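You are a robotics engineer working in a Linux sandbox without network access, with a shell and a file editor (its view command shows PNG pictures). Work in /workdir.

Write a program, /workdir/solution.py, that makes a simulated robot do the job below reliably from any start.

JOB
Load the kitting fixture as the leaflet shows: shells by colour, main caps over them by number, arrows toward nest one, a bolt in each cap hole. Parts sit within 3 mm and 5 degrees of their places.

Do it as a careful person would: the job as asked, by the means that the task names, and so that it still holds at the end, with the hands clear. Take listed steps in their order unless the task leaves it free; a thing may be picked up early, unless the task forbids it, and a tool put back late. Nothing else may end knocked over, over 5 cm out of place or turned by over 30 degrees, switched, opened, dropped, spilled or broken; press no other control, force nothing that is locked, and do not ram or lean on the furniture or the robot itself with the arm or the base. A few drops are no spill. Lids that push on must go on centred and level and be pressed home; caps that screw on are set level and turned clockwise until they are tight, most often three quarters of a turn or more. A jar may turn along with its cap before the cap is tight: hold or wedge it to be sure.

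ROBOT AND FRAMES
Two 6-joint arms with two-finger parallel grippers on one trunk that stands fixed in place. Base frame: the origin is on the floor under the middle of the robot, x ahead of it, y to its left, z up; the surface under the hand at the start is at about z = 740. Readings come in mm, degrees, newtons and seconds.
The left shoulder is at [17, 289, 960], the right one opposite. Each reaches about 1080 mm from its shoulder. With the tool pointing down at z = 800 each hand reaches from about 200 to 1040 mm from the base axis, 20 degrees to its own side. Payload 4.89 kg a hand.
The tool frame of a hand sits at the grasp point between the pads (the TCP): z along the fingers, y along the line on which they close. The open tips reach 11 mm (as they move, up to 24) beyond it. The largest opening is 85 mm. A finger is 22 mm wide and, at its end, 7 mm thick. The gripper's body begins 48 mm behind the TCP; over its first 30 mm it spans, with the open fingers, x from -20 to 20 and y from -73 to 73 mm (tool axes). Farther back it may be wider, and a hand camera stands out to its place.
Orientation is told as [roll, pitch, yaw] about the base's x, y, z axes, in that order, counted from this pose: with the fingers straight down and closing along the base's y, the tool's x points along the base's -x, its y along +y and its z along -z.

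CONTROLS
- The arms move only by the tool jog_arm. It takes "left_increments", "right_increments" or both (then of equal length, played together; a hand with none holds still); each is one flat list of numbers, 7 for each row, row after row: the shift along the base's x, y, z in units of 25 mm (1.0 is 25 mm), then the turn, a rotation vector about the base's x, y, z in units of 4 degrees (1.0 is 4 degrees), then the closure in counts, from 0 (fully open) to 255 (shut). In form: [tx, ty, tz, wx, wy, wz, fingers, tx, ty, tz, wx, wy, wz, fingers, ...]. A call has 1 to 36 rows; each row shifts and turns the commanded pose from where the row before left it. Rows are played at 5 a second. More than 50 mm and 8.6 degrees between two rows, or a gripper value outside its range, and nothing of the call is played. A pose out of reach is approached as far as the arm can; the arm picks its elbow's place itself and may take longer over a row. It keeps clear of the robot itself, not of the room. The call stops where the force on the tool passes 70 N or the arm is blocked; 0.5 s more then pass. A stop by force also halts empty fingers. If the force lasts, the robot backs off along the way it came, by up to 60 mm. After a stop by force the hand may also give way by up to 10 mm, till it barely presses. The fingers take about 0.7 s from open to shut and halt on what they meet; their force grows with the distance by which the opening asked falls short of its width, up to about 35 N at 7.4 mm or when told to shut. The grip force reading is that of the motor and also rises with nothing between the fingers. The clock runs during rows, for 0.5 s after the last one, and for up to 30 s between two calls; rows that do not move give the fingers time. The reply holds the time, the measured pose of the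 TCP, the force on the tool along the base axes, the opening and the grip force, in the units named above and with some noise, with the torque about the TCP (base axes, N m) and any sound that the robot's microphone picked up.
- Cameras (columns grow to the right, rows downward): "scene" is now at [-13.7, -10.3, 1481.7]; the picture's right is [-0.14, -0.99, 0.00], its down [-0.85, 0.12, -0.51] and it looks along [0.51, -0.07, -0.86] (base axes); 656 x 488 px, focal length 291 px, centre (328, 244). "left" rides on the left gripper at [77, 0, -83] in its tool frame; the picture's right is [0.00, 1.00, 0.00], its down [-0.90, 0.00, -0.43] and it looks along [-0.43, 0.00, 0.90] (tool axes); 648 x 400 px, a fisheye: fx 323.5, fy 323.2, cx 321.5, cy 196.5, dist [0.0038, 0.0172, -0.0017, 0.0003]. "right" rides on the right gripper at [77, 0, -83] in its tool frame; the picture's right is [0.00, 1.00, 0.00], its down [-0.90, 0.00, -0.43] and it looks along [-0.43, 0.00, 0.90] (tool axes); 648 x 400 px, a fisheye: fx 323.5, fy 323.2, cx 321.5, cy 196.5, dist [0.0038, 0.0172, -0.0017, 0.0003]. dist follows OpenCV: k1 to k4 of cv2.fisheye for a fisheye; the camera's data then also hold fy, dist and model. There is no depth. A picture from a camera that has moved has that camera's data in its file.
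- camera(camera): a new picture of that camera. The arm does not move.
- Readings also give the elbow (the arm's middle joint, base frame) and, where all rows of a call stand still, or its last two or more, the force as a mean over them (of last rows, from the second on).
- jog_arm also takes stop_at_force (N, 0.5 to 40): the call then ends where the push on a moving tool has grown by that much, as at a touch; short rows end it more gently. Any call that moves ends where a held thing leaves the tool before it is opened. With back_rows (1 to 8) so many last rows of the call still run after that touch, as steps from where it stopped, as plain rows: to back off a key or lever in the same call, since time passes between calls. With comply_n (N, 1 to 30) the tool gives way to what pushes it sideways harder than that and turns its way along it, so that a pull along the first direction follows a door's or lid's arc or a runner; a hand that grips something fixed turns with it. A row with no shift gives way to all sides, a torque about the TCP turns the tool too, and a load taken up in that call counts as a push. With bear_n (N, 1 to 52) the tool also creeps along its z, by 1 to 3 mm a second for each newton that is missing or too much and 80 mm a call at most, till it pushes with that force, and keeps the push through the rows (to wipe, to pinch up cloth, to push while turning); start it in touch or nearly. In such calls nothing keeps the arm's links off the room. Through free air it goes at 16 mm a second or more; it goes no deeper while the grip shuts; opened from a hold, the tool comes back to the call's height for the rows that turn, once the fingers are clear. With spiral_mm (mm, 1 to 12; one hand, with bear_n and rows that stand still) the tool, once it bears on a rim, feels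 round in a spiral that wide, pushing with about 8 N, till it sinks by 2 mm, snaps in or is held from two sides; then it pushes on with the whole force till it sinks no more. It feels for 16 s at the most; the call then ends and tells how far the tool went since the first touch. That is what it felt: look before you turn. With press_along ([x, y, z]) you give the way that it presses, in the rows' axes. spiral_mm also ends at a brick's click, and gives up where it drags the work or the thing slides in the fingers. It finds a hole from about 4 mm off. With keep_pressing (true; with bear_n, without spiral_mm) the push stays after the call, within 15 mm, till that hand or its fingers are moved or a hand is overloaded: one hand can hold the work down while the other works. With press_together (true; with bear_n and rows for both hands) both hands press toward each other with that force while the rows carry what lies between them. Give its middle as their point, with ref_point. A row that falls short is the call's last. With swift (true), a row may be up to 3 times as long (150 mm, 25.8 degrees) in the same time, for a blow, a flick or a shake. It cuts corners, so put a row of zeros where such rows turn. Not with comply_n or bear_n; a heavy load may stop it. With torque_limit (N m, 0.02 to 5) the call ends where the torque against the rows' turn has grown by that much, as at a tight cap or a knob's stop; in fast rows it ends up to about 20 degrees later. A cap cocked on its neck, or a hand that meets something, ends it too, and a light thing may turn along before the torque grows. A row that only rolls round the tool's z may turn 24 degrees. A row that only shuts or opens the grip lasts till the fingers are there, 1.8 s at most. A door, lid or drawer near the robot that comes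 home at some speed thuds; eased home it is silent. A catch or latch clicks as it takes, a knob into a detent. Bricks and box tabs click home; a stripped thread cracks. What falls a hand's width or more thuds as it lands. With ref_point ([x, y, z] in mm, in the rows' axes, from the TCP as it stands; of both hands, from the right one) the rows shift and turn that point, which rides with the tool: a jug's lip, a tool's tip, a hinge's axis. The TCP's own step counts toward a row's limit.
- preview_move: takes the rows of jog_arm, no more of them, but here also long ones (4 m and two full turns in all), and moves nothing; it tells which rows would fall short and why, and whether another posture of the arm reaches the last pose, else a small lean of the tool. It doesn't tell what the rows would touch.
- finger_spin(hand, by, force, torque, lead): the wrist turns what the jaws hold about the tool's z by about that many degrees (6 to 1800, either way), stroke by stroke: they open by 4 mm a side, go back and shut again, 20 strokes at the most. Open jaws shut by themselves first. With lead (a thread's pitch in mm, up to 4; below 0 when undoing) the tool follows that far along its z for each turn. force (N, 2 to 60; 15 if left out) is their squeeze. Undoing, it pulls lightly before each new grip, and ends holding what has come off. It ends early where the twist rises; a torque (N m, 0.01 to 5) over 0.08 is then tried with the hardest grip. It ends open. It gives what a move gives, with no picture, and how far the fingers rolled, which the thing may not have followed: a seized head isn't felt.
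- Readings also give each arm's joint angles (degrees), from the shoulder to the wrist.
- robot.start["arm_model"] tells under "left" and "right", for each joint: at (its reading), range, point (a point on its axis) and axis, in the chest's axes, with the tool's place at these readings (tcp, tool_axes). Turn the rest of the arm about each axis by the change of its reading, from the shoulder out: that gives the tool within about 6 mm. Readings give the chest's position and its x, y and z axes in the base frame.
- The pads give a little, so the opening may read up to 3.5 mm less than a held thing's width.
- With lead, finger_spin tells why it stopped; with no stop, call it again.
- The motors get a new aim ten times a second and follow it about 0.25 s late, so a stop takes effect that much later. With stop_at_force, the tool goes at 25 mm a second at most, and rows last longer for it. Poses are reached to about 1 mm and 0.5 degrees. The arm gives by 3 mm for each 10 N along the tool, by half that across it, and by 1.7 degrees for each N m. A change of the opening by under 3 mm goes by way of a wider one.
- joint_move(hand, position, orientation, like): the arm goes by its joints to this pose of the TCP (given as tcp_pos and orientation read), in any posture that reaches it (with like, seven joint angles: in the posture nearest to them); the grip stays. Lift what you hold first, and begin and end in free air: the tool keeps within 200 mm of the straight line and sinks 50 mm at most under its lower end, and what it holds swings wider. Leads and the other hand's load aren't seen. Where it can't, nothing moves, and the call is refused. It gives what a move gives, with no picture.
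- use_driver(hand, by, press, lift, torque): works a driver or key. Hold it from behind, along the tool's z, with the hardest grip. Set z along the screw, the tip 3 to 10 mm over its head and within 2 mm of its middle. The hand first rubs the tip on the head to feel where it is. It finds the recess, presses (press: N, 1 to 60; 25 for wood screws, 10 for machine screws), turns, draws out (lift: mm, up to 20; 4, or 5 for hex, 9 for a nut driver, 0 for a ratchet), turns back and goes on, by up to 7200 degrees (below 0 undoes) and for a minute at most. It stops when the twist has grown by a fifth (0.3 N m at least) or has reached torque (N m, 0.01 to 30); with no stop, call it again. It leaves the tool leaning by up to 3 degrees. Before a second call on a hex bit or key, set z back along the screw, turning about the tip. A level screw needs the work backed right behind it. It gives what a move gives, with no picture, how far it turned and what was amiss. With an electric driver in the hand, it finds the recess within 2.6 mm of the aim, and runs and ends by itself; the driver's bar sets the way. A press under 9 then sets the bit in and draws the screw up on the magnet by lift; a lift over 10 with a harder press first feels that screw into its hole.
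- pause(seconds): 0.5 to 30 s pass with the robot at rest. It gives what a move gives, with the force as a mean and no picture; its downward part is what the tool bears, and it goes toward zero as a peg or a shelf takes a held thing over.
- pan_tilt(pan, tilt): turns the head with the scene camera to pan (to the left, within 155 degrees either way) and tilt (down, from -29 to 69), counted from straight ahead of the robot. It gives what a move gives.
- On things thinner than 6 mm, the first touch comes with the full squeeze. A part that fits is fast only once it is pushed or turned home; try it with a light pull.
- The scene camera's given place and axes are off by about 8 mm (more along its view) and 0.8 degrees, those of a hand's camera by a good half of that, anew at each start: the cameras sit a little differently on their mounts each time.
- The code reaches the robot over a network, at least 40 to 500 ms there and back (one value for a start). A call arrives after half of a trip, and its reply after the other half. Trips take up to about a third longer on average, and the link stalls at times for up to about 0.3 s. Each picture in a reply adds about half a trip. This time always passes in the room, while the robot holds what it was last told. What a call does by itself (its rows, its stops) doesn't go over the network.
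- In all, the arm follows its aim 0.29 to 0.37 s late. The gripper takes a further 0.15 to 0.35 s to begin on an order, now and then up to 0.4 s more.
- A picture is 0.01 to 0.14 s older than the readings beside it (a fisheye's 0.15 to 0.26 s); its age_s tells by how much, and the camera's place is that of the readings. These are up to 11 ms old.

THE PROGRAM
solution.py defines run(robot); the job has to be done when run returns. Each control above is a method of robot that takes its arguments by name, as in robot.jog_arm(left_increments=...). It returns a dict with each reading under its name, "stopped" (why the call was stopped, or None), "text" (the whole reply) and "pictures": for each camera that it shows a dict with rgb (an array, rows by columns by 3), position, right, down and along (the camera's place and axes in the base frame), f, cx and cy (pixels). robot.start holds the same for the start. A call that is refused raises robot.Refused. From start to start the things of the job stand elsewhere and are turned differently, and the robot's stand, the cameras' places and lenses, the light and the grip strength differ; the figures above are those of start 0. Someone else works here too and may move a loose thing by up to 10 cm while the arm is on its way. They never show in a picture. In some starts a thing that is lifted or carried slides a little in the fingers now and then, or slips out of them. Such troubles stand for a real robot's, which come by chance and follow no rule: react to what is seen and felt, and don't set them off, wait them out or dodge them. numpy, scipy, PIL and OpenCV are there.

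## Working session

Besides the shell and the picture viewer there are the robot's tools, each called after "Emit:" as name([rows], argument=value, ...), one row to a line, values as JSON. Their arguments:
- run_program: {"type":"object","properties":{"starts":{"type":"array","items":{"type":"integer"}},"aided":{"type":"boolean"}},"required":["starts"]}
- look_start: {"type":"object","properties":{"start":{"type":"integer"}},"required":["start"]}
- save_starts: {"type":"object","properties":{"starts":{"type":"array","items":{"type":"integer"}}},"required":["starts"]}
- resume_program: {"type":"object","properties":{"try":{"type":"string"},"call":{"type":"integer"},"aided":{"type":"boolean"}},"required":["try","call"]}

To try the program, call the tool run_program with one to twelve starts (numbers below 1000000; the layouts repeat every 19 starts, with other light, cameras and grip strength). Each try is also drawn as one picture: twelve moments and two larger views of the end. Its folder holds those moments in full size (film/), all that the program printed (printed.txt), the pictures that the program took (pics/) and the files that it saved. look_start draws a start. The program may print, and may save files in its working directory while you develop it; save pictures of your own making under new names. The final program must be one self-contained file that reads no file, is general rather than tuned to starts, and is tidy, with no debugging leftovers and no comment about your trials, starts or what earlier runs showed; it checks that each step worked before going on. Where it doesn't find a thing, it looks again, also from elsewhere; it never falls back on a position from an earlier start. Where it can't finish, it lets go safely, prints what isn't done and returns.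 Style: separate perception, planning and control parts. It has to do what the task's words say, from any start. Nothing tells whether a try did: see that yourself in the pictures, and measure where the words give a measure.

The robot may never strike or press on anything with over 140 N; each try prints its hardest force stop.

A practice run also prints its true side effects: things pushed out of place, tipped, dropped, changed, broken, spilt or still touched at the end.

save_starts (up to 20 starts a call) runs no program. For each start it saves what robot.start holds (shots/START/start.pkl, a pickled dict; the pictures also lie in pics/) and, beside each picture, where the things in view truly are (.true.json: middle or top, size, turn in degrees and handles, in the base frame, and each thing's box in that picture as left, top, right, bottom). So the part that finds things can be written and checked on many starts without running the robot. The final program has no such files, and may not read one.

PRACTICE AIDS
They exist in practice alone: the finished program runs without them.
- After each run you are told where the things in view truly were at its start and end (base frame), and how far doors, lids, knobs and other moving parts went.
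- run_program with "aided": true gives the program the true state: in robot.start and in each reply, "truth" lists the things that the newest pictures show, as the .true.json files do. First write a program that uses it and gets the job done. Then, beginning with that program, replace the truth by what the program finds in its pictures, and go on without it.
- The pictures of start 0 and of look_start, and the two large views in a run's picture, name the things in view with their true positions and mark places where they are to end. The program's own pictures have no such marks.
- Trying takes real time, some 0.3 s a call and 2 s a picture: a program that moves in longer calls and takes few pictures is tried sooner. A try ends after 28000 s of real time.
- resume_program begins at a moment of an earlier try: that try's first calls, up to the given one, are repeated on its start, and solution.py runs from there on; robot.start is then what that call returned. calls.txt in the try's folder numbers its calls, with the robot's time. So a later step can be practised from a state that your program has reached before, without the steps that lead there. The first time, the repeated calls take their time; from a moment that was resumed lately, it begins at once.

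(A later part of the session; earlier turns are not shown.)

```bash
cd /workdir; cat src/p5_control.py; sed -n 1,250p src/p6_job.py
```

```text
# ======================================================================================
# Control: moving the arms and taking pictures
# ======================================================================================


class Setback(Exception):
    """A step did not work; it can be tried again."""


class Blocked(Setback):
    """A part does not go into its place."""


class GiveUp(Exception):
    """The job cannot be finished."""


def in_steps(start, poses, step, degrees=8.0):
    """The fewest poses that follow a path closely and lie no farther apart than one row may."""
    dense = [start]
    for pose in poses:
        first = dense[-1]
        change = np.r_[pose[:3, 3] - first[:3, 3], turn_of(pose[:3, :3] @ first[:3, :3].T)]
        count = int(max(np.linalg.norm(change[:3]) / step, np.linalg.norm(change[3:]) / degrees)) + 1
        dense += [frame(first[:3, 3] + change[:3] * k / count, turn(change[3:] * k / count) @ first[:3, :3])
                  for k in range(1, count + 1)]
    kept = [0]
    for i in range(2, len(dense)):
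        distance, angle = apart(dense[kept[-1]], dense[i])
        passed = np.array([pose[:3, 3] for pose in dense[kept[-1]:i + 1]]) - dense[kept[-1]][:3, 3]
        if distance > step or angle > degrees or np.linalg.norm(np.cross(passed, unit(passed[-1])), axis=1).max() > 2:
            kept.append(i - 1)
    return [dense[i] for i in kept[1:]] + [dense[-1]]


def rows_for(start, poses, closure):
    rows = []
    for before, pose in zip([start, *poses], poses):
        rows.append([*(pose[:3, 3] - before[:3, 3]) / 25, *turn_of(pose[:3, :3] @ before[:3, :3].T) / 4, closure])
    return rows


class Rig:
    """The robot, with its latest readings."""

    def __init__(self, robot):
        self.robot, self.readings = robot, robot.start
        self.cameras = {name: Camera() for name in ("left", "right", "scene")}
        self.hands = {side: Hand(self, Arm(side, robot.start)) for side in ("left", "right")}

    def picture(self, name):
        picture = self.robot.camera(camera=name)["pictures"][name]
        grippers = [(gripper_shape(3 * round(hand.gap / 3)), hand.tool, None) for hand in self.hands.values()]
        return View(picture, self.cameras[name], grippers)

    def turn_head(self, pan, tilt):
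        self.readings = self.robot.pan_tilt(pan=float(pan), tilt=float(tilt))


class Hand:
    """One arm with its gripper. Every move is counted from the measured pose, so errors do not add up."""

    def __init__(self, rig, arm):
        self.rig, self.arm, self.side = rig, arm, arm.side
        self.opening, self.held_width = FULLY_OPEN, None

    @property
    def tool(self):
        angles = self.rig.readings[f"{self.side}_orientation"]
        axes = Rotation.from_euler("xyz", angles, degrees=True).as_matrix() @ FINGERS_DOWN
        return frame(self.rig.readings[f"{self.side}_tcp_pos"] + self.rig.cameras[self.side].shift, axes)

    @property
    def gap(self):
        return self.rig.readings[f"{self.side}_finger_gap"]

    @property
    def closure(self):
        return (FULLY_OPEN - self.opening) * 3

    def increments(self, rows):
        return {f"{self.side}_increments": [float(value) for row in rows for value in row]}

    def play(self, rows, **options):
        """Play rows; True if they ended at the touch that was asked for."""
        for at in range(0, len(rows), 36):
            reply = self.rig.readings = self.rig.robot.jog_arm(**self.increments(rows[at:at + 36]), **options)
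            stopped = reply["stopped"] or ""
            if self.held_width and ("left the tool" in stopped or self.gap < max(self.held_width - 7, 3)):
                self.held_width = None
                raise Setback("it slipped out of the fingers")
            if stopped and options:
                return True
            if stopped or any("out of reach" in key for key in reply):
                raise Setback(f"the {self.side} arm stopped: {stopped or 'out of reach'}")
        return False

    def rest(self, count):
        return [[0] * 6 + [self.closure]] * count

    def follow(self, poses, step=45, **options):
        """Move along poses, waiting at sharp corners so that they are not cut."""
        rows = []
        for row in rows_for(self.tool, in_steps(self.tool, poses, step), self.closure):
            last, this = np.array((rows or [row])[-1][:3]), np.array(row[:3])
            if min(np.linalg.norm(last), np.linalg.norm(this)) > 0.1 and angle_to(unit(last), unit(this)) > 65:
                rows += self.rest(1)
            rows.append(row)
        return self.play(rows + self.rest(2), **options)

    def can_follow(self, poses):
        """Ask the robot whether it could go along poses."""
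        for step in (60, 100, 160, 400):
            chosen = np.flatnonzero(np.diff(np.cumsum([max(distance, 2.5 * angle) for distance, angle in map(
                apart, [self.tool, *poses], poses)]) // step, append=np.inf))
            if len(chosen) <= 36:
                break
        try:
            reply = self.rig.robot.preview_move(**self.increments(rows_for(self.tool, [poses[i] for i in chosen], self.closure)))
        except self.rig.robot.Refused:
            return False
        return "fall short" not in reply["text"]

    def settle_at(self, pose, tolerance=0.5):
        """Go to a pose nearby and correct until the hand is there."""
        for _ in range(4):
            error = self.tool[:3, 3] - pose[:3, 3]
            if np.linalg.norm(error * (1, 1, 0.3)) < tolerance and apart(self.tool, pose)[1] < tolerance:
                break
            self.follow([pose], 25)

    def feel_to(self, pose, force):
        """Go slowly to a pose, or until something is touched; how far short the hand ends."""
        self.follow([pose], 5, stop_at_force=force)
        return np.linalg.norm(self.tool[:3, 3] - pose[:3, 3])

    def feel_for_hole(self, direction):
        self.play(self.rest(2), bear_n=6, spiral_mm=4, press_along=[float(value) for value in direction])

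    def set_fingers(self, opening):
        self.opening, self.held_width = opening, None
        self.play(self.rest(5))

    def close_on(self, width):
        """Shut the fingers; True if they hold something of about this width."""
        self.set_fingers(0)
        self.held_width = width if max(width - 6, 3) < self.gap < width + 6 else None
        return self.held_width is not None


# ======================================================================================
# The job
# ======================================================================================

# Views as (azimuth, slant, distance); those for calibration with a place along the row of patches.
CALIBRATION_VIEWS = [(150, (0, 25, 220)), (150, (-80, 30, 190)), (50, (-130, 15, 210)), (50, (-60, 5, 130)),
                     (-40, (0, 20, 400)), (-130, (20, 45, 190)), (-130, (75, 25, 170))]
WIDE_VIEWS = [(0, 15, 340), (-80, 30, 320), (80, 30, 320)]
CLOSE_VIEWS = [(0, 25, 200), (-100, 30, 200), (100, 30, 200), (180, 20, 200)]
# Where to try next, beside the measured place, when a part does not go in.
PROBES = [(0, 0, 0), (0, 0, 0), (1.5, 0, 0), (-1.5, 0, 0), (0, 1.5, 0), (0, -1.5, 0)]


def middle_of(part, pose=None):
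    return apply(part.pose if pose is None else pose, part.shape.middle)


class Job:
    ATTEMPTS = 14

    def __init__(self, robot):
        self.rig, self.world = Rig(robot), World()
        self.planner = Planner(self.world, [hand.arm for hand in self.rig.hands.values()])
        self.hand = self.rig.hands["left"]
        self.attempts, self.failed_picks = Counter(), []
        self.in_hand = self.held = self.misreading = None

    # ---- getting about

    def path_to(self, hand, pose, opening=FULLY_OPEN):
        return self.planner.path(hand.arm, hand.tool, pose, (int(hand.opening), int(opening)))

    def park(self, hand):
        if apart(hand.tool, hand.arm.parked)[0] > 10:
            path = self.path_to(hand, hand.arm.parked)
            hand.follow(path or [shifted(hand.tool, 100 * Z), hand.arm.parked])

    def use(self, arm):
        """Work with this arm from now on; the other one gets out of its way."""
        if arm is not self.hand.arm:
            self.park(self.hand)
            self.hand = self.rig.hands[arm.side]

    def travel(self, pose, opening=FULLY_OPEN):
        """Take the empty hand to a pose; False if the arm cannot."""
        path = self.path_to(self.hand, pose, opening)
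        if path is None or not self.hand.can_follow(path):
            return False
        self.hand.opening = opening
        self.hand.follow(path)
        return True

    def look(self):
        """A picture from the working hand. It tells how a held part sits in the fingers now; parts that
        are plainly not where they were count as lost."""
        view = self.rig.picture(self.hand.side)
        if self.in_hand:
            seen = find_in_hand(view, self.world, self.in_hand, self.hand.tool, self.held @ self.misreading)
            if seen.is_likely:
                self.held = inverse(self.hand.tool) @ seen.pose @ inverse(self.misreading)
            view.grippers.append((self.in_hand.shape, self.hand.tool @ self.held, ANY))
        prepare([view], self.world)
        for part in [] if self.lost_parts() else self.world.parts:
            if part.pose is not None and np.linalg.norm(middle_of(part) - view.pose[:3, 3]) < 380:
                seen = Sighting([view], part.shape, part.pose)
                if seen.area > 500 and seen.shown > 0.6 and seen.suits < 0.35:
                    part.lose()
        return view

    def look_at(self, target, wishes, enough=None, arms=None):
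        """Pictures of a point from the wished sides, as far as the hands can get there."""
        views = []
        for arm in arms or sorted(self.planner.arms, key=lambda arm: arm is not self.hand.arm):
            for wish in wishes:
                pose = self.planner.viewpoint(arm, np.asarray(target, float), *wish)
                if pose is not None and len(views) < (enough or len(wishes)):
                    self.use(arm)
                    if self.travel(pose):
                        views.append(self.look())
            if len(views) >= min(2, enough or len(wishes)):
                break
        return views

    # ---- learning the station

    def clear_the_view(self):
        for hand in self.rig.hands.values():
            high = max(hand.tool[2, 3], 1060)
            over_park = frame((*hand.arm.parked[:2, 3], high), FINGERS_DOWN)
            hand.follow([shifted(hand.tool, (high - hand.tool[2, 3]) * Z), over_park, hand.arm.parked])

    def locate_station(self):
        pan, tilt = self.rig.readings["head pan, tilt"]
        for aside, up in ((0, 0), (0, 10), (20, 0), (-20, 0)):
            if aside or up:
                self.rig.turn_head(pan + aside, tilt - up)
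            view = self.rig.picture("scene")
            if find_station(view, self.world):
                self.world.set_bench(find_bench([view], self.world))
                return view
        raise GiveUp("the fixture, the bolt rack and the leaflet were not all found")

    def calibrate_cameras(self):
        """Look at the fixture's patches from many sides with each hand."""
        world, views = self.world, []
        for aside in (0, 40):
            for arm, (along, wish) in product(self.planner.arms[::-1], CALIBRATION_VIEWS):
                target = apply(world.fixture, (-80, arm.sign * (along + aside), PLATE_TOP))
                views += self.look_at(target, [wish], arms=[arm])
            pose, share = calibrate(views, world)
            balance_on_labels(views, pose)
            world.fixed["fixture"] = (world.fixed["fixture"][0], pose, None)
            prepare(views, world)
            world.colours = read_colours(views, pose)
            if share > 0.75 and None not in world.colours:
                world.fixed["fixture"] = (fixture_shape(world.colours), pose, None)
                world.digits = read_digits(views, pose)
                return
        raise GiveUp("the fixture's patches could not be made out")

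    def survey(self, azimuth=0):
        """Pictures from high up that together show the work area."""
        views, distance = [], 400
        places = [(60, 470), (-140, 420), (-150, 130), (40, 0), (-150, -130), (-60, -380)]
        for x, y in places if self.hand.side == "left" else places[::-1]:
            arms = sorted(self.planner.arms, key=lambda arm: -arm.sign * (y + 1))
            views += self.look_at(apply(self.world.fixture, (x, y, 0)), [(azimuth, 20, distance)], arms=arms)
        return views

    def find_parts(self, scene):
        world, views = self.world, self.survey()
        for name in ("rack", "leaflet"):
            refine_fixed(views, world, name)
        world.set_bench(find_bench([scene, *views], world))
        cap, bolt = cap_shape(), bolt_shape()
        world.parts = [Part(SHELL, shell_shape(colour), colour) for colour in world.colours]
        world.parts += [Part(CAP, cap) for _ in NEST_Y] + [Part(BOLT, bolt) for _ in RACK_HOLES]
        for part, hole in zip(world.of_kind(BOLT), world.rack_holes()):
            part.pose = settled(part, hole)
        for azimuth in (70, -70, None):
            for part in world.parts:
                if part.pose is None:
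                    seen = find_upright(views, world, part)
                    part.pose = settled(part, seen.pose) if seen else None
            if azimuth is None or all(part.pose is not None for part in world.parts):
                break
            views = self.survey(azimuth)
        for part in world.parts:
            if part.pose is None:
                part.lose(world.fixture[:3, 3])
                self.find(part)

    def number_caps(self):
        """Read each cap from close by, again from other sides until the numbers are clear."""
        caps = self.world.of_kind(CAP)
        scores, views, unclear = np.zeros((5, 5)), [[] for _ in caps], range(5)
        for first in range(3):
            for i in unclear:
                if caps[i].pose is None:
                    self.find(caps[i])
                wishes = [(azimuth, 15, 170) for azimuth in np.roll((0, -90, 90), first)]
                views[i] = views[i][-1:] + self.look_at(middle_of(caps[i]), wishes, enough=1)
                if self.confirm(caps[i], views[i], (4, 4, 0.5, 0.5, 0.5, 5)):
                    caps[i].pose, scores[i] = read_cap(views[i], self.world, caps[i].pose)
            numbers = linear_sum_assignment(-scores)[1]
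            unclear = [i for i in range(5) if scores[i].argmax() != numbers[i] or scores[i].max() < 0.6]
            if not unclear:
                break
        if len(unclear) > 1:
            raise GiveUp("the caps' numbers could not be read")
        for cap, number in zip(caps, numbers):
            cap.label = int(number) + 1

    # ---- keeping track of the parts

    def lost_parts(self):
        return [part for part in self.world.parts if part.pose is None and part is not self.in_hand]

    def confirm(self, part, views, spread):
        """Update a part's pose from pictures; if it is not about where it was, it is lost."""
        if part.pose is not None and views:
            free = (1, 1, 0, 0, 0, 1) if part.lies_flat else np.ones(6)
            seen = track(views, self.world, part, part.pose, np.multiply(spread, free))
            if seen.is_good:
                part.pose = settled(part, seen.pose)
                return True
            part.lose()
        return False

    def find(self, part):
        """Search for a lost part: first round where it was, then all over the bench."""
        centre = np.array([*part.last_seen[:2], BENCH_Z + 25])
        searches = [(lambda: self.look_at(centre, WIDE_VIEWS), 260), (lambda: self.look_at(centre, CLOSE_VIEWS), 150),
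                    (self.survey, 2000), (lambda: self.survey(70) + self.survey(-70), 2000)]
        for pictures, within in searches:
            seen = find_fallen(pictures(), self.world, part, centre, within)
            if seen:
                near = middle_of(part, seen.pose)
                views = self.look_at(near, CLOSE_VIEWS, enough=3)
                seen = find_fallen(views, self.world, part, near, 60)
            if seen:
                part.pose = settled(part, seen.pose)
                self.check_number(part, views)
                self.check_neighbours(part, views)
                return
        self.attempts[part] += 4
        raise Setback("it was not found")

    def check_neighbours(self, part, views):
        """A part that has fallen may have knocked those round it."""
        for other in self.world.parts:
            if other is not part and other.pose is not None and np.linalg.norm(middle_of(other) - middle_of(part)) < 130:
                prepare(views, self.world, other)
                seen = Sighting(views, other.shape, other.pose)
                if seen.area > 1000 and seen.shown > 0.4:
                    self.confirm(other, views, (1, 1, 0.3, 1.5, 1.5, 1.5))

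    def check_number(self, part, views):
        """Turn a cap's pose by its arrow, and trade numbers with another cap if its labels clearly say so."""
        if part.kind is CAP:
            part.pose, scores = read_cap(views, self.world, part.pose)
            number = int(scores.argmax()) + 1
            if part.label and scores.max() > max(0.75, scores[part.label - 1] + 0.15):
                other = next(cap for cap in self.world.of_kind(CAP) if cap.label == number)
                other.label, part.label = part.label, number

    # ---- picking up

    def choose_transfer(self, part):
        """The cheapest way to take a part to its seat, or a step nearer, that the arm can follow."""
        tools = {side: hand.tool for side, hand in self.rig.hands.items()}
        for options in self.planner.transfers(part, tools, self.hand.arm):
            refused = []
            for plan, release in islice((option for option in options if not self.has_failed(option[0].pick)), 400):
                place = release.tool(inverse(plan.grasp))
                if len(refused) < 8 and not any(arm is plan.arm and max(*apart(pick, plan.pick), *apart(end, place)) < 12
                                                for arm, pick, end in refused):
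                    self.use(plan.arm)
                    there = self.path_to(self.hand, self.over(part, plan, 45), plan.opening)
                    onward = self.planner.path(plan.arm, plan.pick, shifted(place, 70 * Z), (int(plan.width),))
                    if there and onward and self.hand.can_follow([*there, plan.pick]) \
                            and self.hand.can_follow([*there, *onward, place]):
                        return plan
                    refused.append((plan.arm, plan.pick, place))
        return None

    def has_failed(self, pick):
        return any(distance < 12 and angle < 20 for distance, angle in (apart(pick, old) for old in self.failed_picks))

    @staticmethod
```

```bash
cd /workdir; sed -n 250,480p src/p6_job.py; cat dev/harness.py dev/rec.py dev/ev.sh dev/ov.py
```

```text
    @staticmethod
    def over(part, plan, room):
        """The pose on the way down to a pick at which the finger tips are `room` over the part."""
        closing = plan.pick[:3, 1]
        depth = apply(part.pose, part.shape.corners)[:, 2].max() - apply(plan.pick, hand_points(plan.opening))[:, 2].min()
        return shifted(plan.pick, unit(Z - closing[2] * closing) * (min(depth, 70) + room))

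    def pick_up(self, part):
        """Go over a part, see exactly where it is, and close the fingers on it."""
        plan = self.choose_transfer(part)
        if plan is None:
            part.lose()
            self.attempts[part] += 2
            raise Setback("no way to grip it was found")
        hand = self.hand
        if not self.travel(self.over(part, plan, 45), plan.opening):
            raise Setback("the arm cannot get over it")
        view = self.look()
        if not self.confirm(part, [view], (3, 3, 0.7, 2, 2, 5)):
            raise Setback("it is not where it was")
        before = part.pose
        self.check_number(part, [view])
        if apart(before, part.pose)[1] > 90:
            raise Setback("its arrow points the other way")
        plan.aim_at(part)
        hand.settle_at(self.over(part, plan, 6), 1)
        if hand.feel_to(plan.pick, 10) > 4:
            part.lose()
            self.failed_picks.append(plan.pick)
            raise Setback("the fingers met something on the way down")
        view = self.look()
        if not self.confirm(part, [view], (2, 2, 0.3, 1, 1, 3)):
            raise Setback("it is no longer between the fingers")
        self.misreading = frame()
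        if part.kind is not BOLT:
            self.misreading = inverse(part.pose) @ fit_in_hand(view, part.shape, hand.tool, part.pose, part.pose)
        plan.aim_at(part)
        error = inverse(hand.tool) @ plan.pick
        if np.linalg.norm(error[:3, 3]) > 5:
            raise Setback("it has moved")
        if not hand.close_on(plan.width):
            part.lose()
            raise Setback("the fingers did not get hold of it")
        self.held = nudge(np.r_[error[:3, 3] * (1, 0, 1), turn_of(error[:3, :3]) * Y]) @ inverse(plan.grasp)
        self.in_hand = part
        part.lose()

    # ---- putting down

    def carrying_path(self, part, end):
        """The way for the held part; it is low, unless a lost part may lie in it."""
        hand, load = self.hand, apply(self.held, part.shape.solid[::4])
        return self.planner.path(hand.arm, hand.tool, end, (int(hand.gap),), load, 74 if self.lost_parts() else 14)

    def choose_release(self, part):
        """Where to put the held part, and the path to a pose just over that."""
        hand = self.hand
        for options in self.planner.releases_of_held(part, hand.arm, hand.tool, self.held, hand.held_width):
            for release in islice(options, 0, 24, 2):
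                path = self.carrying_path(part, release.tool(self.held, release.entry))
                if path and hand.can_follow([*path, release.tool(self.held)]):
                    return release, path[:-1]
        raise Setback("no place to put it down can be reached")

    def carry(self, part):
        """Carry the part to just over its place, checking the hold before the last stretch and at the end."""
        hand = self.hand
        release, path = self.choose_release(part)
        far = [i for i, pose in enumerate(path) if np.linalg.norm(pose[:2, 3] - path[-1][:2, 3]) > 150]
        hand.follow(path[:max(far, default=0) + 1], 25)
        self.look()
        for _ in range(3):
            release, path = self.choose_release(part)
            hand.follow(path, 25)
            view = self.look()
            wanted = release.tool(self.held)
            if np.linalg.norm(wanted[:2, 3] - hand.tool[:2, 3]) < 8 and apart(wanted, hand.tool)[1] < 8:
                break
        if part.kind is BOLT:
            self.aim_at_hole(release, view)
        return release

    def aim_at_hole(self, release, view):
        """Measure the cap under a bolt once more, in the picture that shows the bolt over it."""
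        for cap in self.world.of_kind(CAP):
            if self.world.is_seated(cap) and apart(cap.pose, release.seat)[0] < HOLE_X + 5:
                seen = track([view], self.world, cap, cap.pose, (0.7, 0.7, 0.1, 0.2, 0.2, 0.5))
                if seen.is_good:
                    mouth = apply(inverse(cap.pose) @ release.seat, HOLE_TOP * Z)
                    release.seat = shifted(release.seat, (apply(seen.pose, mouth) - apply(cap.pose, mouth)) * (1, 1, 0))

    def insert(self, part, release, aside):
        """Lower the held part into its place; True if it is deep enough to be let go."""
        hand, home = self.hand, shifted(release.tool(self.held, -1), aside)
        hand.settle_at(shifted(release.tool(self.held, release.entry), aside))
        short = hand.feel_to(home, part.kind.push)
        if part.kind is BOLT:
            return short + release.fall < max(release.entry / 2, release.fall + 3.5)
        if short > 3.5 and release.entry > 10:
            hand.feel_for_hole(-Z)
            short = hand.feel_to(home, part.kind.push)
        return short < 3.5

    def put_down(self, part):
        """Bring the held part home, let go, and see where it is."""
        for aside in PROBES:
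            release = self.carry(part)
            if self.insert(part, release, aside):
                break
        else:
            self.attempts[part] += 2
            raise Blocked("it does not go into its place")
        self.hand.set_fingers(release.opening)
        self.in_hand, part.pose = None, release.seat
        self.back_off()
        if not (self.confirm(part, [self.look()], (2, 2, 0.3, 3, 3, 3)) and sits_at(part, release.seat)):
            part.lose(middle_of(part, release.seat))

    def back_off(self):
        rise = min(70, BENCH_Z + 220 - self.hand.tool[2, 3])
        if rise > 0:
            self.hand.follow([shifted(self.hand.tool, rise * Z)], 25)

    def let_go_safely(self):
        """Take what the hand still holds to a free spot, lower it until it touches, and open."""
        hand, part = self.hand, self.in_hand
        if hand.held_width:
            here = middle_of(part, hand.tool @ self.held)
            for spot in self.planner.free_spots(part, here):
                path = self.carrying_path(part, shifted(hand.tool, (*spot - here[:2], 0)))
                if path and hand.can_follow(path):
                    hand.follow(path, 25)
                    break
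            fall = self.world.terrain().clearance(hand.tool @ self.held, part.shape.corners, 0)
            hand.feel_to(shifted(hand.tool, -(fall + 3) * Z), 6)
            hand.set_fingers(min(hand.gap + 15, FULLY_OPEN))

    def recover(self):
        """After a setback, end with an empty hand that is clear of everything."""
        for step in (self.let_go_safely, self.note_drop, self.back_off):
            with suppress(Setback):
                step()

    def note_drop(self):
        if self.in_hand:
            self.in_hand.lose(middle_of(self.in_hand, self.hand.tool @ self.held))
            self.in_hand = None
        elif self.hand.opening == 0:
            self.hand.set_fingers(min(self.hand.gap + 15, FULLY_OPEN))

    # ---- the order of the work

    def next_part(self):
        """A lost part, else the topmost that lies askew on the fixture, else the next in the leaflet's order."""
        world = self.world
        waiting = [part for part in world.parts if not world.is_seated(part) and self.attempts[part] < self.ATTEMPTS]
        for part in waiting:
            if part.pose is None:
                return part
        askew = [part for part in waiting if world.is_over_fixture(middle_of(part))]
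        if askew:
            return max(askew, key=lambda part: middle_of(part)[2])
        due = [part for part in waiting if world.vacant(world.ready_seats(part), part)]
        return min(due, default=None, key=lambda part: (
            (SHELL, CAP, BOLT).index(part.kind), not self.attempts[part], -part.label if part.kind is CAP else 0))

    def inspect(self):
        """Look at each nest, and measure anew what can be seen in it."""
        for index in range(len(NEST_Y)):
            target = apply(self.world.nest(index), 55 * Z)
            views = self.look_at(target, [(azimuth, 30, 210) for azimuth in (40, -40, 0)], enough=1)
            parts = self.world.in_nest(index)
            capped = any(part.kind is CAP for part in parts)
            for part in parts:
                if not (capped and part.kind is SHELL):
                    self.confirm(part, views, (1, 1, 0.3, 1.5, 1.5, 1.5))

    def work_on(self, part):
        self.attempts[part] += 1
        try:
            if part.pose is None:
                self.find(part)
            else:
                self.pick_up(part)
                self.put_down(part)
        except Setback as setback:
            print(f"{part}: {setback}")
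            self.recover()
            if isinstance(setback, Blocked):
                self.inspect()

    def load(self):
        """Work until a last look at the nests leaves nothing to do."""
        while self.next_part():
            while part := self.next_part():
                self.work_on(part)
            self.inspect()

    def report(self):
        undone = [str(part) for part in self.world.parts if not self.world.is_seated(part)]
        if undone or not self.world.parts:
            print("Not in place:", ", ".join(undone) or "any part")
        else:
            print("The fixture is loaded.")

    def run(self):
        try:
            self.clear_the_view()
            scene = self.locate_station()
            self.calibrate_cameras()
            self.find_parts(scene)
            self.number_caps()
            self.load()
        except (GiveUp, Setback) as reason:
            print(f"Stopped: {reason}")
            self.recover()
        with suppress(Setback):
            self.park(self.hand)
        self.report()


def run(robot):
    Job(robot).run()
# ---- development harness: logs everything to log.txt and rec.pkl
import pickle as _pk, time as _tm, traceback as _tb
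np.set_printoptions(precision=1,suppress=True,linewidth=200)
_G=globals(); _LOG=[None]; _REC=[None]; _JOB=[None]; _VID=[0]; _TRUTH=[None]; _DEPTH=[0]
def _log(*a):
    j=_JOB[0]; _LOG[0].write('%6.1f '%(j.rig.readings['clock'] if j else 0)+' '.join(str(x) for x in a)+'\n'); _LOG[0].flush()
def _rec(*x): _pk.dump(x,_REC[0]); _REC[0].flush()
def _p6(T): return np.r_[T[:3,3],turn_of(T[:3,:3])]
def _tl(T): return np.r_[T[:3,3],lean_of(T),heading(-T[:3,0])]
def _kind(p): return {SHELL:'shell',CAP:'cap',BOLT:'bolt'}[p.kind]
def _state(w): return dict(parts=[(_kind(p),p.label,p.pose) for p in w.parts],fixed={k:v[1] for k,v in w.fixed.items()},colours=w.colours,digits=w.digits,bench=getattr(w,'_b',None),cams={k:(c.mount,c.white,c.shift) for k,c in _JOB[0].rig.cameras.items()})
def _err(part,T):
    tr=_TRUTH[0]
    if not tr: return ''
    m=apply(T,part.shape.middle); c=[t for t in tr if _kind(part) in t['name']]
    if not c: return ''
    t=min(c,key=lambda t:np.linalg.norm(m-t['centre'])); d=m-t['centre']
    return 'TRUE d=%s yaw=%s tilt=%s'%(d,t['yaw'],t['tilt']) if np.linalg.norm(d)<25 else ''
class _Robot:
    def __init__(s,r): s.r=r; s.start=r.start; s.Refused=r.Refused; s.n=0
    def __getattr__(s,name):
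        def f(**k):
            x=getattr(s.r,name)(**k); s.n+=1
            if name=='camera': _TRUTH[0]=x.get('truth'); s.pic=x['pictures'][k['camera']]
            if (x.get('stopped') and 'as was asked' not in x['stopped']) or x.get('heard') or any('out of reach' in q for q in x):
                h=_JOB[0].hand.side; _log('   !call',s.n,name,(x.get('stopped') or '')[:80].replace('the force on the tool changed by as much as was ask','touch'),x.get('heard'),[q for q in x if 'out of' in q],x.get(h+'_tcp_pos'),'F',x.get(h+'_wrist_force'),'gap',x.get(h+'_finger_gap'))
            if name=='preview_move' and 'fall short' in x['text']: _log('   preview:',x['text'][:230].replace('\n',' '))
            return x
        return f
def _wrap(owner,name,after):
    f=owner[name] if isinstance(owner,dict) else getattr(owner,name)
    def g(*a,**k):
        t=_tm.process_time(); r=f(*a,**k); after(r,_tm.process_time()-t,*a,**k); return r
    if isinstance(owner,dict): owner[name]=g
    else: setattr(owner,name,g)
def _pic(v,t,rig,name):
    v.id=_VID[0]; _VID[0]+=1; p=dict(rig.robot.pic); p['rgb']=cv2.imencode('.png',np.asarray(p['rgb']))[1].tobytes()
    j=_JOB[0]
    _rec('view',v.id,name,p,[(h.gap,h.tool) for h in rig.hands.values()],_TRUTH[0],_state(j.world),rig.robot.n,(j.world.parts.index(j.in_hand),j.held) if j.in_hand else None)
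_wrap(Rig,'picture',_pic)
_wrap(World,'set_bench',lambda r,t,w,c:setattr(w,'_b',c))
def _sg(s): return 'None' if s is None else '%s s%.2f a%.2f e%.2f n%d'%(_p6(s.pose),s.suits,s.adds,s.traced,s.area)
def _seen(name):
    def after(r,t,views,world,part,*a):
        vs=views if isinstance(views,list) else [views]; x=''
        if name=='find_in_hand': x='slide %s'%_p6(inverse(a[0])@r.pose@inverse(a[1]))
        if name=='track': x='d %s'%np.r_[apply(r.pose,part.shape.middle)-apply(a[0],part.shape.middle),turn_of(r.pose[:3,:3]@a[0][:3,:3].T)]
        _log('  ',name,part,[v.id for v in vs],_sg(r),x,_err(part,r.pose) if r else '','%.1fs'%t)
        _rec('call',name,[v.id for v in vs],_state(world),world.parts.index(part),a,r and r.pose,r and (r.suits,r.adds,r.area))
    _wrap(_G,name,after)
for _n in ('track','find_in_hand','find_upright','find_fallen'): _seen(_n)
_wrap(_G,'calibrate',lambda r,t,v,w:_log('calibrate',len(v),_p6(r[0]),'share %.2f'%r[1],[np.r_[c.mount,c.shift].round(2).tolist() for c in list(_JOB[0].rig.cameras.values())[:2]],'%.1fs'%t))
_wrap(_G,'refine_fixed',lambda r,t,v,w,n:_log('fixed',n,_p6(inverse(w.fixture)@w.fixed[n][1])))
_wrap(_G,'find_bench',lambda r,t,v,w:_log('bench',(r[[0,2]]-w.fixture[:2,3]).ravel()))
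_wrap(_G,'read_cap',lambda r,t,v,w,p:_log('   read_cap',[x.id for x in v],'flip' if apart(p,r[0])[1]>90 else '',r[1].round(2).tolist()))
_wrap(Job,'choose_transfer',lambda r,t,j,p:_log('transfer',p,'call',j.rig.robot.n,r and (r.arm.side,str(_tl(r.pick)),int(r.width),int(r.opening)),'%.1fs'%t))
_wrap(Job,'choose_release',lambda r,t,j,p:_log('   release',_p6(inverse(j.world.fixture)@r[0].seat),'tool',_tl(r[0].tool(j.held)),'fall %.1f'%r[0].fall,'n',len(r[1]),'%.1fs'%t))
_wrap(Hand,'feel_to',lambda r,t,h,p,f:_log('   feel',h.tool[:3,3]-p[:3,3],'F',h.rig.readings[h.side+'_wrist_force']))
_wrap(Hand,'settle_at',lambda r,t,h,p,*a:_log('   settle',h.tool[:3,3]-p[:3,3]))
_wrap(Hand,'close_on',lambda r,t,h,w:_log('   close',w,h.gap,'misreading',_p6(_JOB[0].misreading),h.rig.readings[h.side+'_grasp_force'],'call',h.rig.robot.n))
_lose=Part.lose
def _l(s,near=None):
    c=_tb.extract_stack()[-2].name; _lose(s,near)
    if c!='pick_up' or _JOB[0].in_hand is not s: _log('   LOST',s,'in',c,s.last_seen)
Part.lose=_l
_print=print
def print(*a): _log('PRINT',*a); _print(*a)
def _begin(robot):
    _LOG[0]=open('log.txt','w'); _REC[0]=open('rec.pkl','wb'); _JOB[0]=Job(_Robot(robot)); return _JOB[0]
def _end(j):
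    _rec('end',_state(j.world)); _print('clock',j.rig.readings['clock'],'calls',j.rig.robot.n,'pics',_VID[0],'cpu',round(_tm.process_time()))
def run(robot):
    j=_begin(robot)
    try: j.run()
    except Exception: _log(_tb.format_exc()); _print(_tb.format_exc()[-700:])
    _end(j)
import sys,pickle; sys.path.insert(0,'/workdir/dev')
import numpy as np, cv2
from sol import *
import sol as S, vis
np.set_printoptions(precision=2,suppress=True,linewidth=200)
KIND={'shell':SHELL,'cap':CAP,'bolt':BOLT}
from functools import cache
@cache
def shape_of(kind,label): return shell_shape(label) if kind=='shell' else cap_shape() if kind=='cap' else bolt_shape()
@cache
def fixed_shape(k,cols): return fixture_shape(list(cols) if cols and None not in cols else [TINTED]*5) if k=='fixture' else rack_shape() if k=='rack' else leaflet_shape()
class Rec:
    def __init__(s,name):
        s.name=name; s.views={}; s.calls=[]; s.end=None
        f=open(f'/workdir/runs/{name}/rec.pkl','rb')
        while True:
            try: x=pickle.load(f)
            except Exception: break
            if x[0]=='view': s.views[x[1]]=x
            elif x[0]=='call': s.calls.append(x)
            else: s.end=x[1]
        s.last=s.views[max(s.views)][6]
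    def world(s,st):
        w=World(); w.colours,w.digits=st['colours'],st['digits']
        w.fixed={k:(fixed_shape(k,tuple(w.colours)),T,ANY if k=='leaflet' else None) for k,T in st['fixed'].items()}
        for k,l,T in st['parts']:
            p=Part(KIND[k],shape_of(k,l if k=='shell' else None),l); p.pose=T; w.parts.append(p)
        if st['bench'] is not None: w.set_bench(st['bench'])
        return w
    def view(s,i,st=None):
        _,_,name,p,gr,truth,st0,n,held=s.views[i]; p=dict(p); p['rgb']=cv2.imdecode(np.frombuffer(p['rgb'],np.uint8),1)
        c=Camera(); x=(st or s.last)['cams'][name]; c.mount,c.white=x[:2]; c.shift=x[2] if len(x)>2 else np.zeros(3)
        v=View(p,c,[(gripper_shape(3*round(g/3)),T,None) for g,T in gr]); v.id=i; v.truth=truth; v.state=st0; v.held=held; v.tool=gr[name=='right'][1]; v.call=n; v.gap=gr[name=='right'][0]
        return v
    def call(s,name,vid,k=0):
        c=[c for c in s.calls if c[1]==name and vid in c[2]][k]
        return s.unpack(c)
    def unpack(s,c):
        w=s.world(c[3]); return [s.view(i) for i in c[2]],w,w.parts[c[4]],c[5],c[6]
def plain(v,scale=1): return vis.draw(v,[],None,scale)
if __name__=='__main__':
    r=Rec(sys.argv[1]); ids=[int(a) for a in sys.argv[2:]]
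    vis.grid([plain(r.view(i)) for i in ids],3 if len(ids)>4 else 2,labels=ids)
#!/bin/bash
# events of a run
grep -h "PRINT\|LOST\|!call\|find_fallen\|Error\|DROP" "$@" | sed 's/jog_arm stopped in row/row/; s/the commanded pose.*None/ /; s/the held thing left the tool/LEFT/' | cut -c1-200
# overlay: ov.py RUN name:id[:k] ...
from rec import *
r=Rec(sys.argv[1]); ims=[]; L=[]
for a in sys.argv[2:]:
    a=a.split(':'); name={'t':'track','f':'find_fallen','h':'find_in_hand','u':'find_upright'}[a[0]]; vid=int(a[1]); k=int(a[2]) if len(a)>2 else 0
    vs,w,p,args,T=r.call(name,vid,k); prepare(vs,w,p); v=[v for v in vs if v.id==vid][0]
    if T is None: ims.append(vis.draw(v,[],None,.75))
    else:
        d=np.linalg.norm(apply(T,p.shape.middle)-v.pose[:3,3])
        ims.append(vis.draw(v,[(p.shape,T,(0,0,255))],(480,400),min(4,d/323*380/(2.3*p.shape.radius))))
    L.append(':'.join(a))
vis.grid(ims,min(4,len(ims)),labels=L)
```

```bash
cd /workdir; ls runs; bash dev/ev.sh runs/014_start7/log.txt | head -90
```

```text
002_start0
003_start0
004_start0
005_start0
006_start0
007_start0
008_start0
009_start1
009_start2
009_start3
009_start4
009_start5
009_start6
010_start0
011_start0
011_start3
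011_start5
012_start0
012_start3
012_start5
013_start0
013_start3
013_start5
014_start1
014_start2
014_start4
014_start6
014_start7
014_start8
 273.1    !call 180 row 20 (right hand): LEFT;   [] [399.5, -57.8, 804.9] F [-0.5, 0.5, 0.4] gap 0.0
 278.0 PRINT yellow shell: it slipped out of the fingers
 278.0    LOST yellow shell in note_drop [399.5 -57.7 781.6]
 297.6    find_fallen yellow shell [48, 49, 50] [381.2 -40.5 740.5  -0.4  -0.5  37.5] s0.95 a0.64 e0.91 n7556   1.9s
 321.6    find_fallen yellow shell [51, 52, 53] [381.2 -40.2 740.9  -0.1  -0.8  37.3] s0.95 a0.63 e0.84 n21236   1.9s
 371.1    !call 235 row 33 (left hand): LEFT;   [] [393.2, -81.7, 840.9] F [0.6, -0.2, 0.1] gap 0.1
 378.9 PRINT cap 5: it slipped out of the fingers
 378.9    LOST cap 5 in note_drop [394.6 -82.  821.2]
 397.7    find_fallen cap 5 [61, 62, 63] [373.9 -40.5 752.3  89.5  -9.3  -8. ] s0.66 a0.32 e0.66 n15331   2.7s
 422.5    find_fallen cap 5 [64, 65, 66] [374.2 -40.6 753.8  90.7 -10.1  -8.1] s0.72 a0.39 e0.56 n41589   2.1s
 422.5    LOST cap 5 in pick_up [368.4 -69.  751.8]
 422.5 PRINT cap 5: no way to grip it was found
 447.9    find_fallen cap 5 [67, 68, 69] [374.5 -40.6 754.5  91.4 -11.1  -7.5] s0.69 a0.35 e0.66 n15170   2.1s
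 472.4    find_fallen cap 5 [70, 71, 72] [ 374.3  -40.8  754.8  -15.  -123.7  120.2] s0.69 a0.36 e0.54 n42536   2.0s
 518.6    LOST cap 5 in confirm [ 369.3 -437.5  794.7]
 518.6 PRINT cap 5: it is not where it was
 538.4    find_fallen cap 5 [79, 80, 81] [ 344.6 -422.6  797.5  109.9  -29.8  110.5] s0.68 a0.23 e0.55 n14601   2.4s
 562.6    find_fallen cap 5 [82, 83, 84] [ 344.6 -422.9  797.2  110.3  -29.5  110.7] s0.66 a0.22 e0.54 n34701   2.2s
 571.9    LOST cap 5 in confirm [ 369.7 -437.3  794.7]
 571.9 PRINT cap 5: it is not where it was
 591.7    find_fallen cap 5 [86, 87, 88] [ 344.7 -422.7  797.3  109.9  -29.6  110.5] s0.68 a0.24 e0.56 n14621   2.5s
 616.0    find_fallen cap 5 [89, 90, 91] [ 344.5 -423.   797.5  110.4  -29.4  110.6] s0.66 a0.21 e0.54 n34771   1.9s
 624.4    LOST cap 5 in confirm [ 369.6 -437.4  794.7]
 624.4 PRINT cap 5: it is not where it was
 643.9    find_fallen cap 5 [93, 94, 95] [ 344.7 -422.6  797.3  109.8  -30.   110.4] s0.68 a0.24 e0.55 n14478   2.6s
 668.4    find_fallen cap 5 [96, 97, 98] [ 344.5 -423.   797.2   23.4   87.6  -23.6] s0.66 a0.22 e0.54 n34480   1.6s
 676.4    LOST cap 5 in confirm [ 369.6 -437.4  794.7]
 676.4 PRINT cap 5: it is not where it was
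1064.3    LOST bolt in confirm [491.7 143.2 820.5]
1064.3    LOST bolt in put_down [491.7 143.2 820.5]
1081.8    find_fallen bolt [150, 151, 152] [480.4 124.  808.1  75.2  75.2  67. ] s0.96 a0.13 e0.38 n2420   3.1s
1109.5    find_fallen bolt [153, 154, 155] [492.1 142.7 774.   -0.2  -0.2   0.5] s0.79 a0.04 e0.62 n10132  TRUE d=[-0.1 -0.1  0.5] yaw=55.0 tilt=0 1.9s
1156.3    LOST bolt in confirm [491.9  50.3 820.5]
1156.3    LOST bolt in put_down [491.9  50.3 820.5]
1173.7    find_fallen bolt [161, 162, 163] [ 578.4   29.9  797.9 -110.5  -15.9  120.3] s0.97 a0.10 e0.31 n2388   2.8s
1199.3    find_fallen bolt [164, 165, 166] [491.6  49.9 774.4   0.    0.1  -0. ] s0.85 a0.14 e0.65 n9002  TRUE d=[-0.4  0.9  0.9] yaw=41.0 tilt=0 1.8s
1230.3    !call 694 row 11 (right hand): LEFT; the commanded pose thud [] [469.3, -59.4, 993.0] F [-1.1, -0.5, 1.5] gap 0.3
1233.8 PRINT bolt: it slipped out of the fingers
1233.8    LOST bolt in note_drop [468.4 -58.8 944.1]
1250.3    find_fallen bolt [170, 171, 172] [388.7 -74.4 749.9  38.9  70.2  26.5] s0.67 a0.28 e0.84 n2894  TRUE d=[0.3 0.2 0.5] yaw=80.0 tilt=80 4.0s
1277.1    find_fallen bolt [173, 174, 175] [388.2 -74.3 750.7  22.9  76.1   5.8] s0.79 a0.46 e0.81 n8130  TRUE d=[-0.3  0.3  1.2] yaw=80.0 tilt=80 3.2s
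1347.2    !call 769 row 5 (right hand): the force on the tool passed its limit at 70 N (t None [] [374.8, -437.3, 787.2] F [0.0, -0.7, -0.7] gap 9.4
1349.5 PRINT bolt: the right arm stopped: stopped in row 5 (right hand): the force on the tool passed its limit at 70 N (the readings are from after the stop); the commanded pose is now the measured o
1355.4    LOST bolt in note_drop [ 371.4 -439.4  762.4]
1374.4    find_fallen bolt [188, 189, 190] [ 314.3 -415.6  744.8   -1.1   86.7  -28.7] s0.86 a0.51 e0.83 n2732  TRUE d=[-0.4  0.8  0.4] yaw=70.0 tilt=86 4.6s
1401.3    find_fallen bolt [191, 192, 193] [ 314.5 -415.3  745.1   28.1   80.9    3.2] s0.88 a0.55 e0.73 n8109  TRUE d=[-0.2  1.   0.7] yaw=70.0 tilt=86 3.1s
1419.0    !call 805 row 15 (right hand): LEFT; the commanded pose thud, thud, thud [] [407.6, -281.5, 943.4] F [-0.1, -0.1, 0.4] gap 0.0
1422.8 PRINT bolt: it slipped out of the fingers
1422.8    LOST bolt in note_drop [ 381.9 -272.6  894.3]
1441.4    find_fallen bolt [196, 197, 198] None   4.8s
1481.0    find_fallen bolt [199, 200, 201, 202] [ 333.2 -404.8  806.1   90.   100.8   -9. ] s0.75 a0.33 e0.21 n2536   4.7s
1511.3    find_fallen bolt [203, 204, 205] None   2.6s
1545.9    find_fallen bolt [206, 207, 208, 209, 210, 211] None   6.8s
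1615.8    find_fallen bolt [212, 213, 214, 215, 216, 217, 218, 219, 220, 221, 222, 223] None   9.7s
1615.8 PRINT bolt: it was not found
1648.6    find_fallen bolt [224, 225, 226] None   4.8s
1689.4    find_fallen bolt [227, 228, 229, 230] [ 513.6 -350.9  740.6  -96.7  -35.6  110.3] s0.67 a0.24 e0.18 n3265   6.0s
1719.4    find_fallen bolt [231, 232, 233] None   1.9s
1755.4    find_fallen bolt [234, 235, 236, 237, 238, 239] None   7.5s
1826.0    find_fallen bolt [240, 241, 242, 243, 244, 245, 246, 247, 248, 249, 250, 251] None   11.5s
1826.0 PRINT bolt: it was not found
1872.9    LOST bolt in confirm [492.1 -43.3 820.5]
1872.9    LOST bolt in put_down [492.1 -43.3 820.5]
1890.3    find_fallen bolt [257, 258, 259] [ 577.8  -61.2  807.9  134.7   -5.8 -112.5] s0.97 a0.06 e0.31 n2245   3.5s
1916.4    find_fallen bolt [260, 261, 262] [490.6 -42.8 774.2   0.4   0.3   0. ] s0.84 a0.12 e0.74 n9115   2.3s
1943.8 PRINT Not in place: cap 5, bolt, bolt
```

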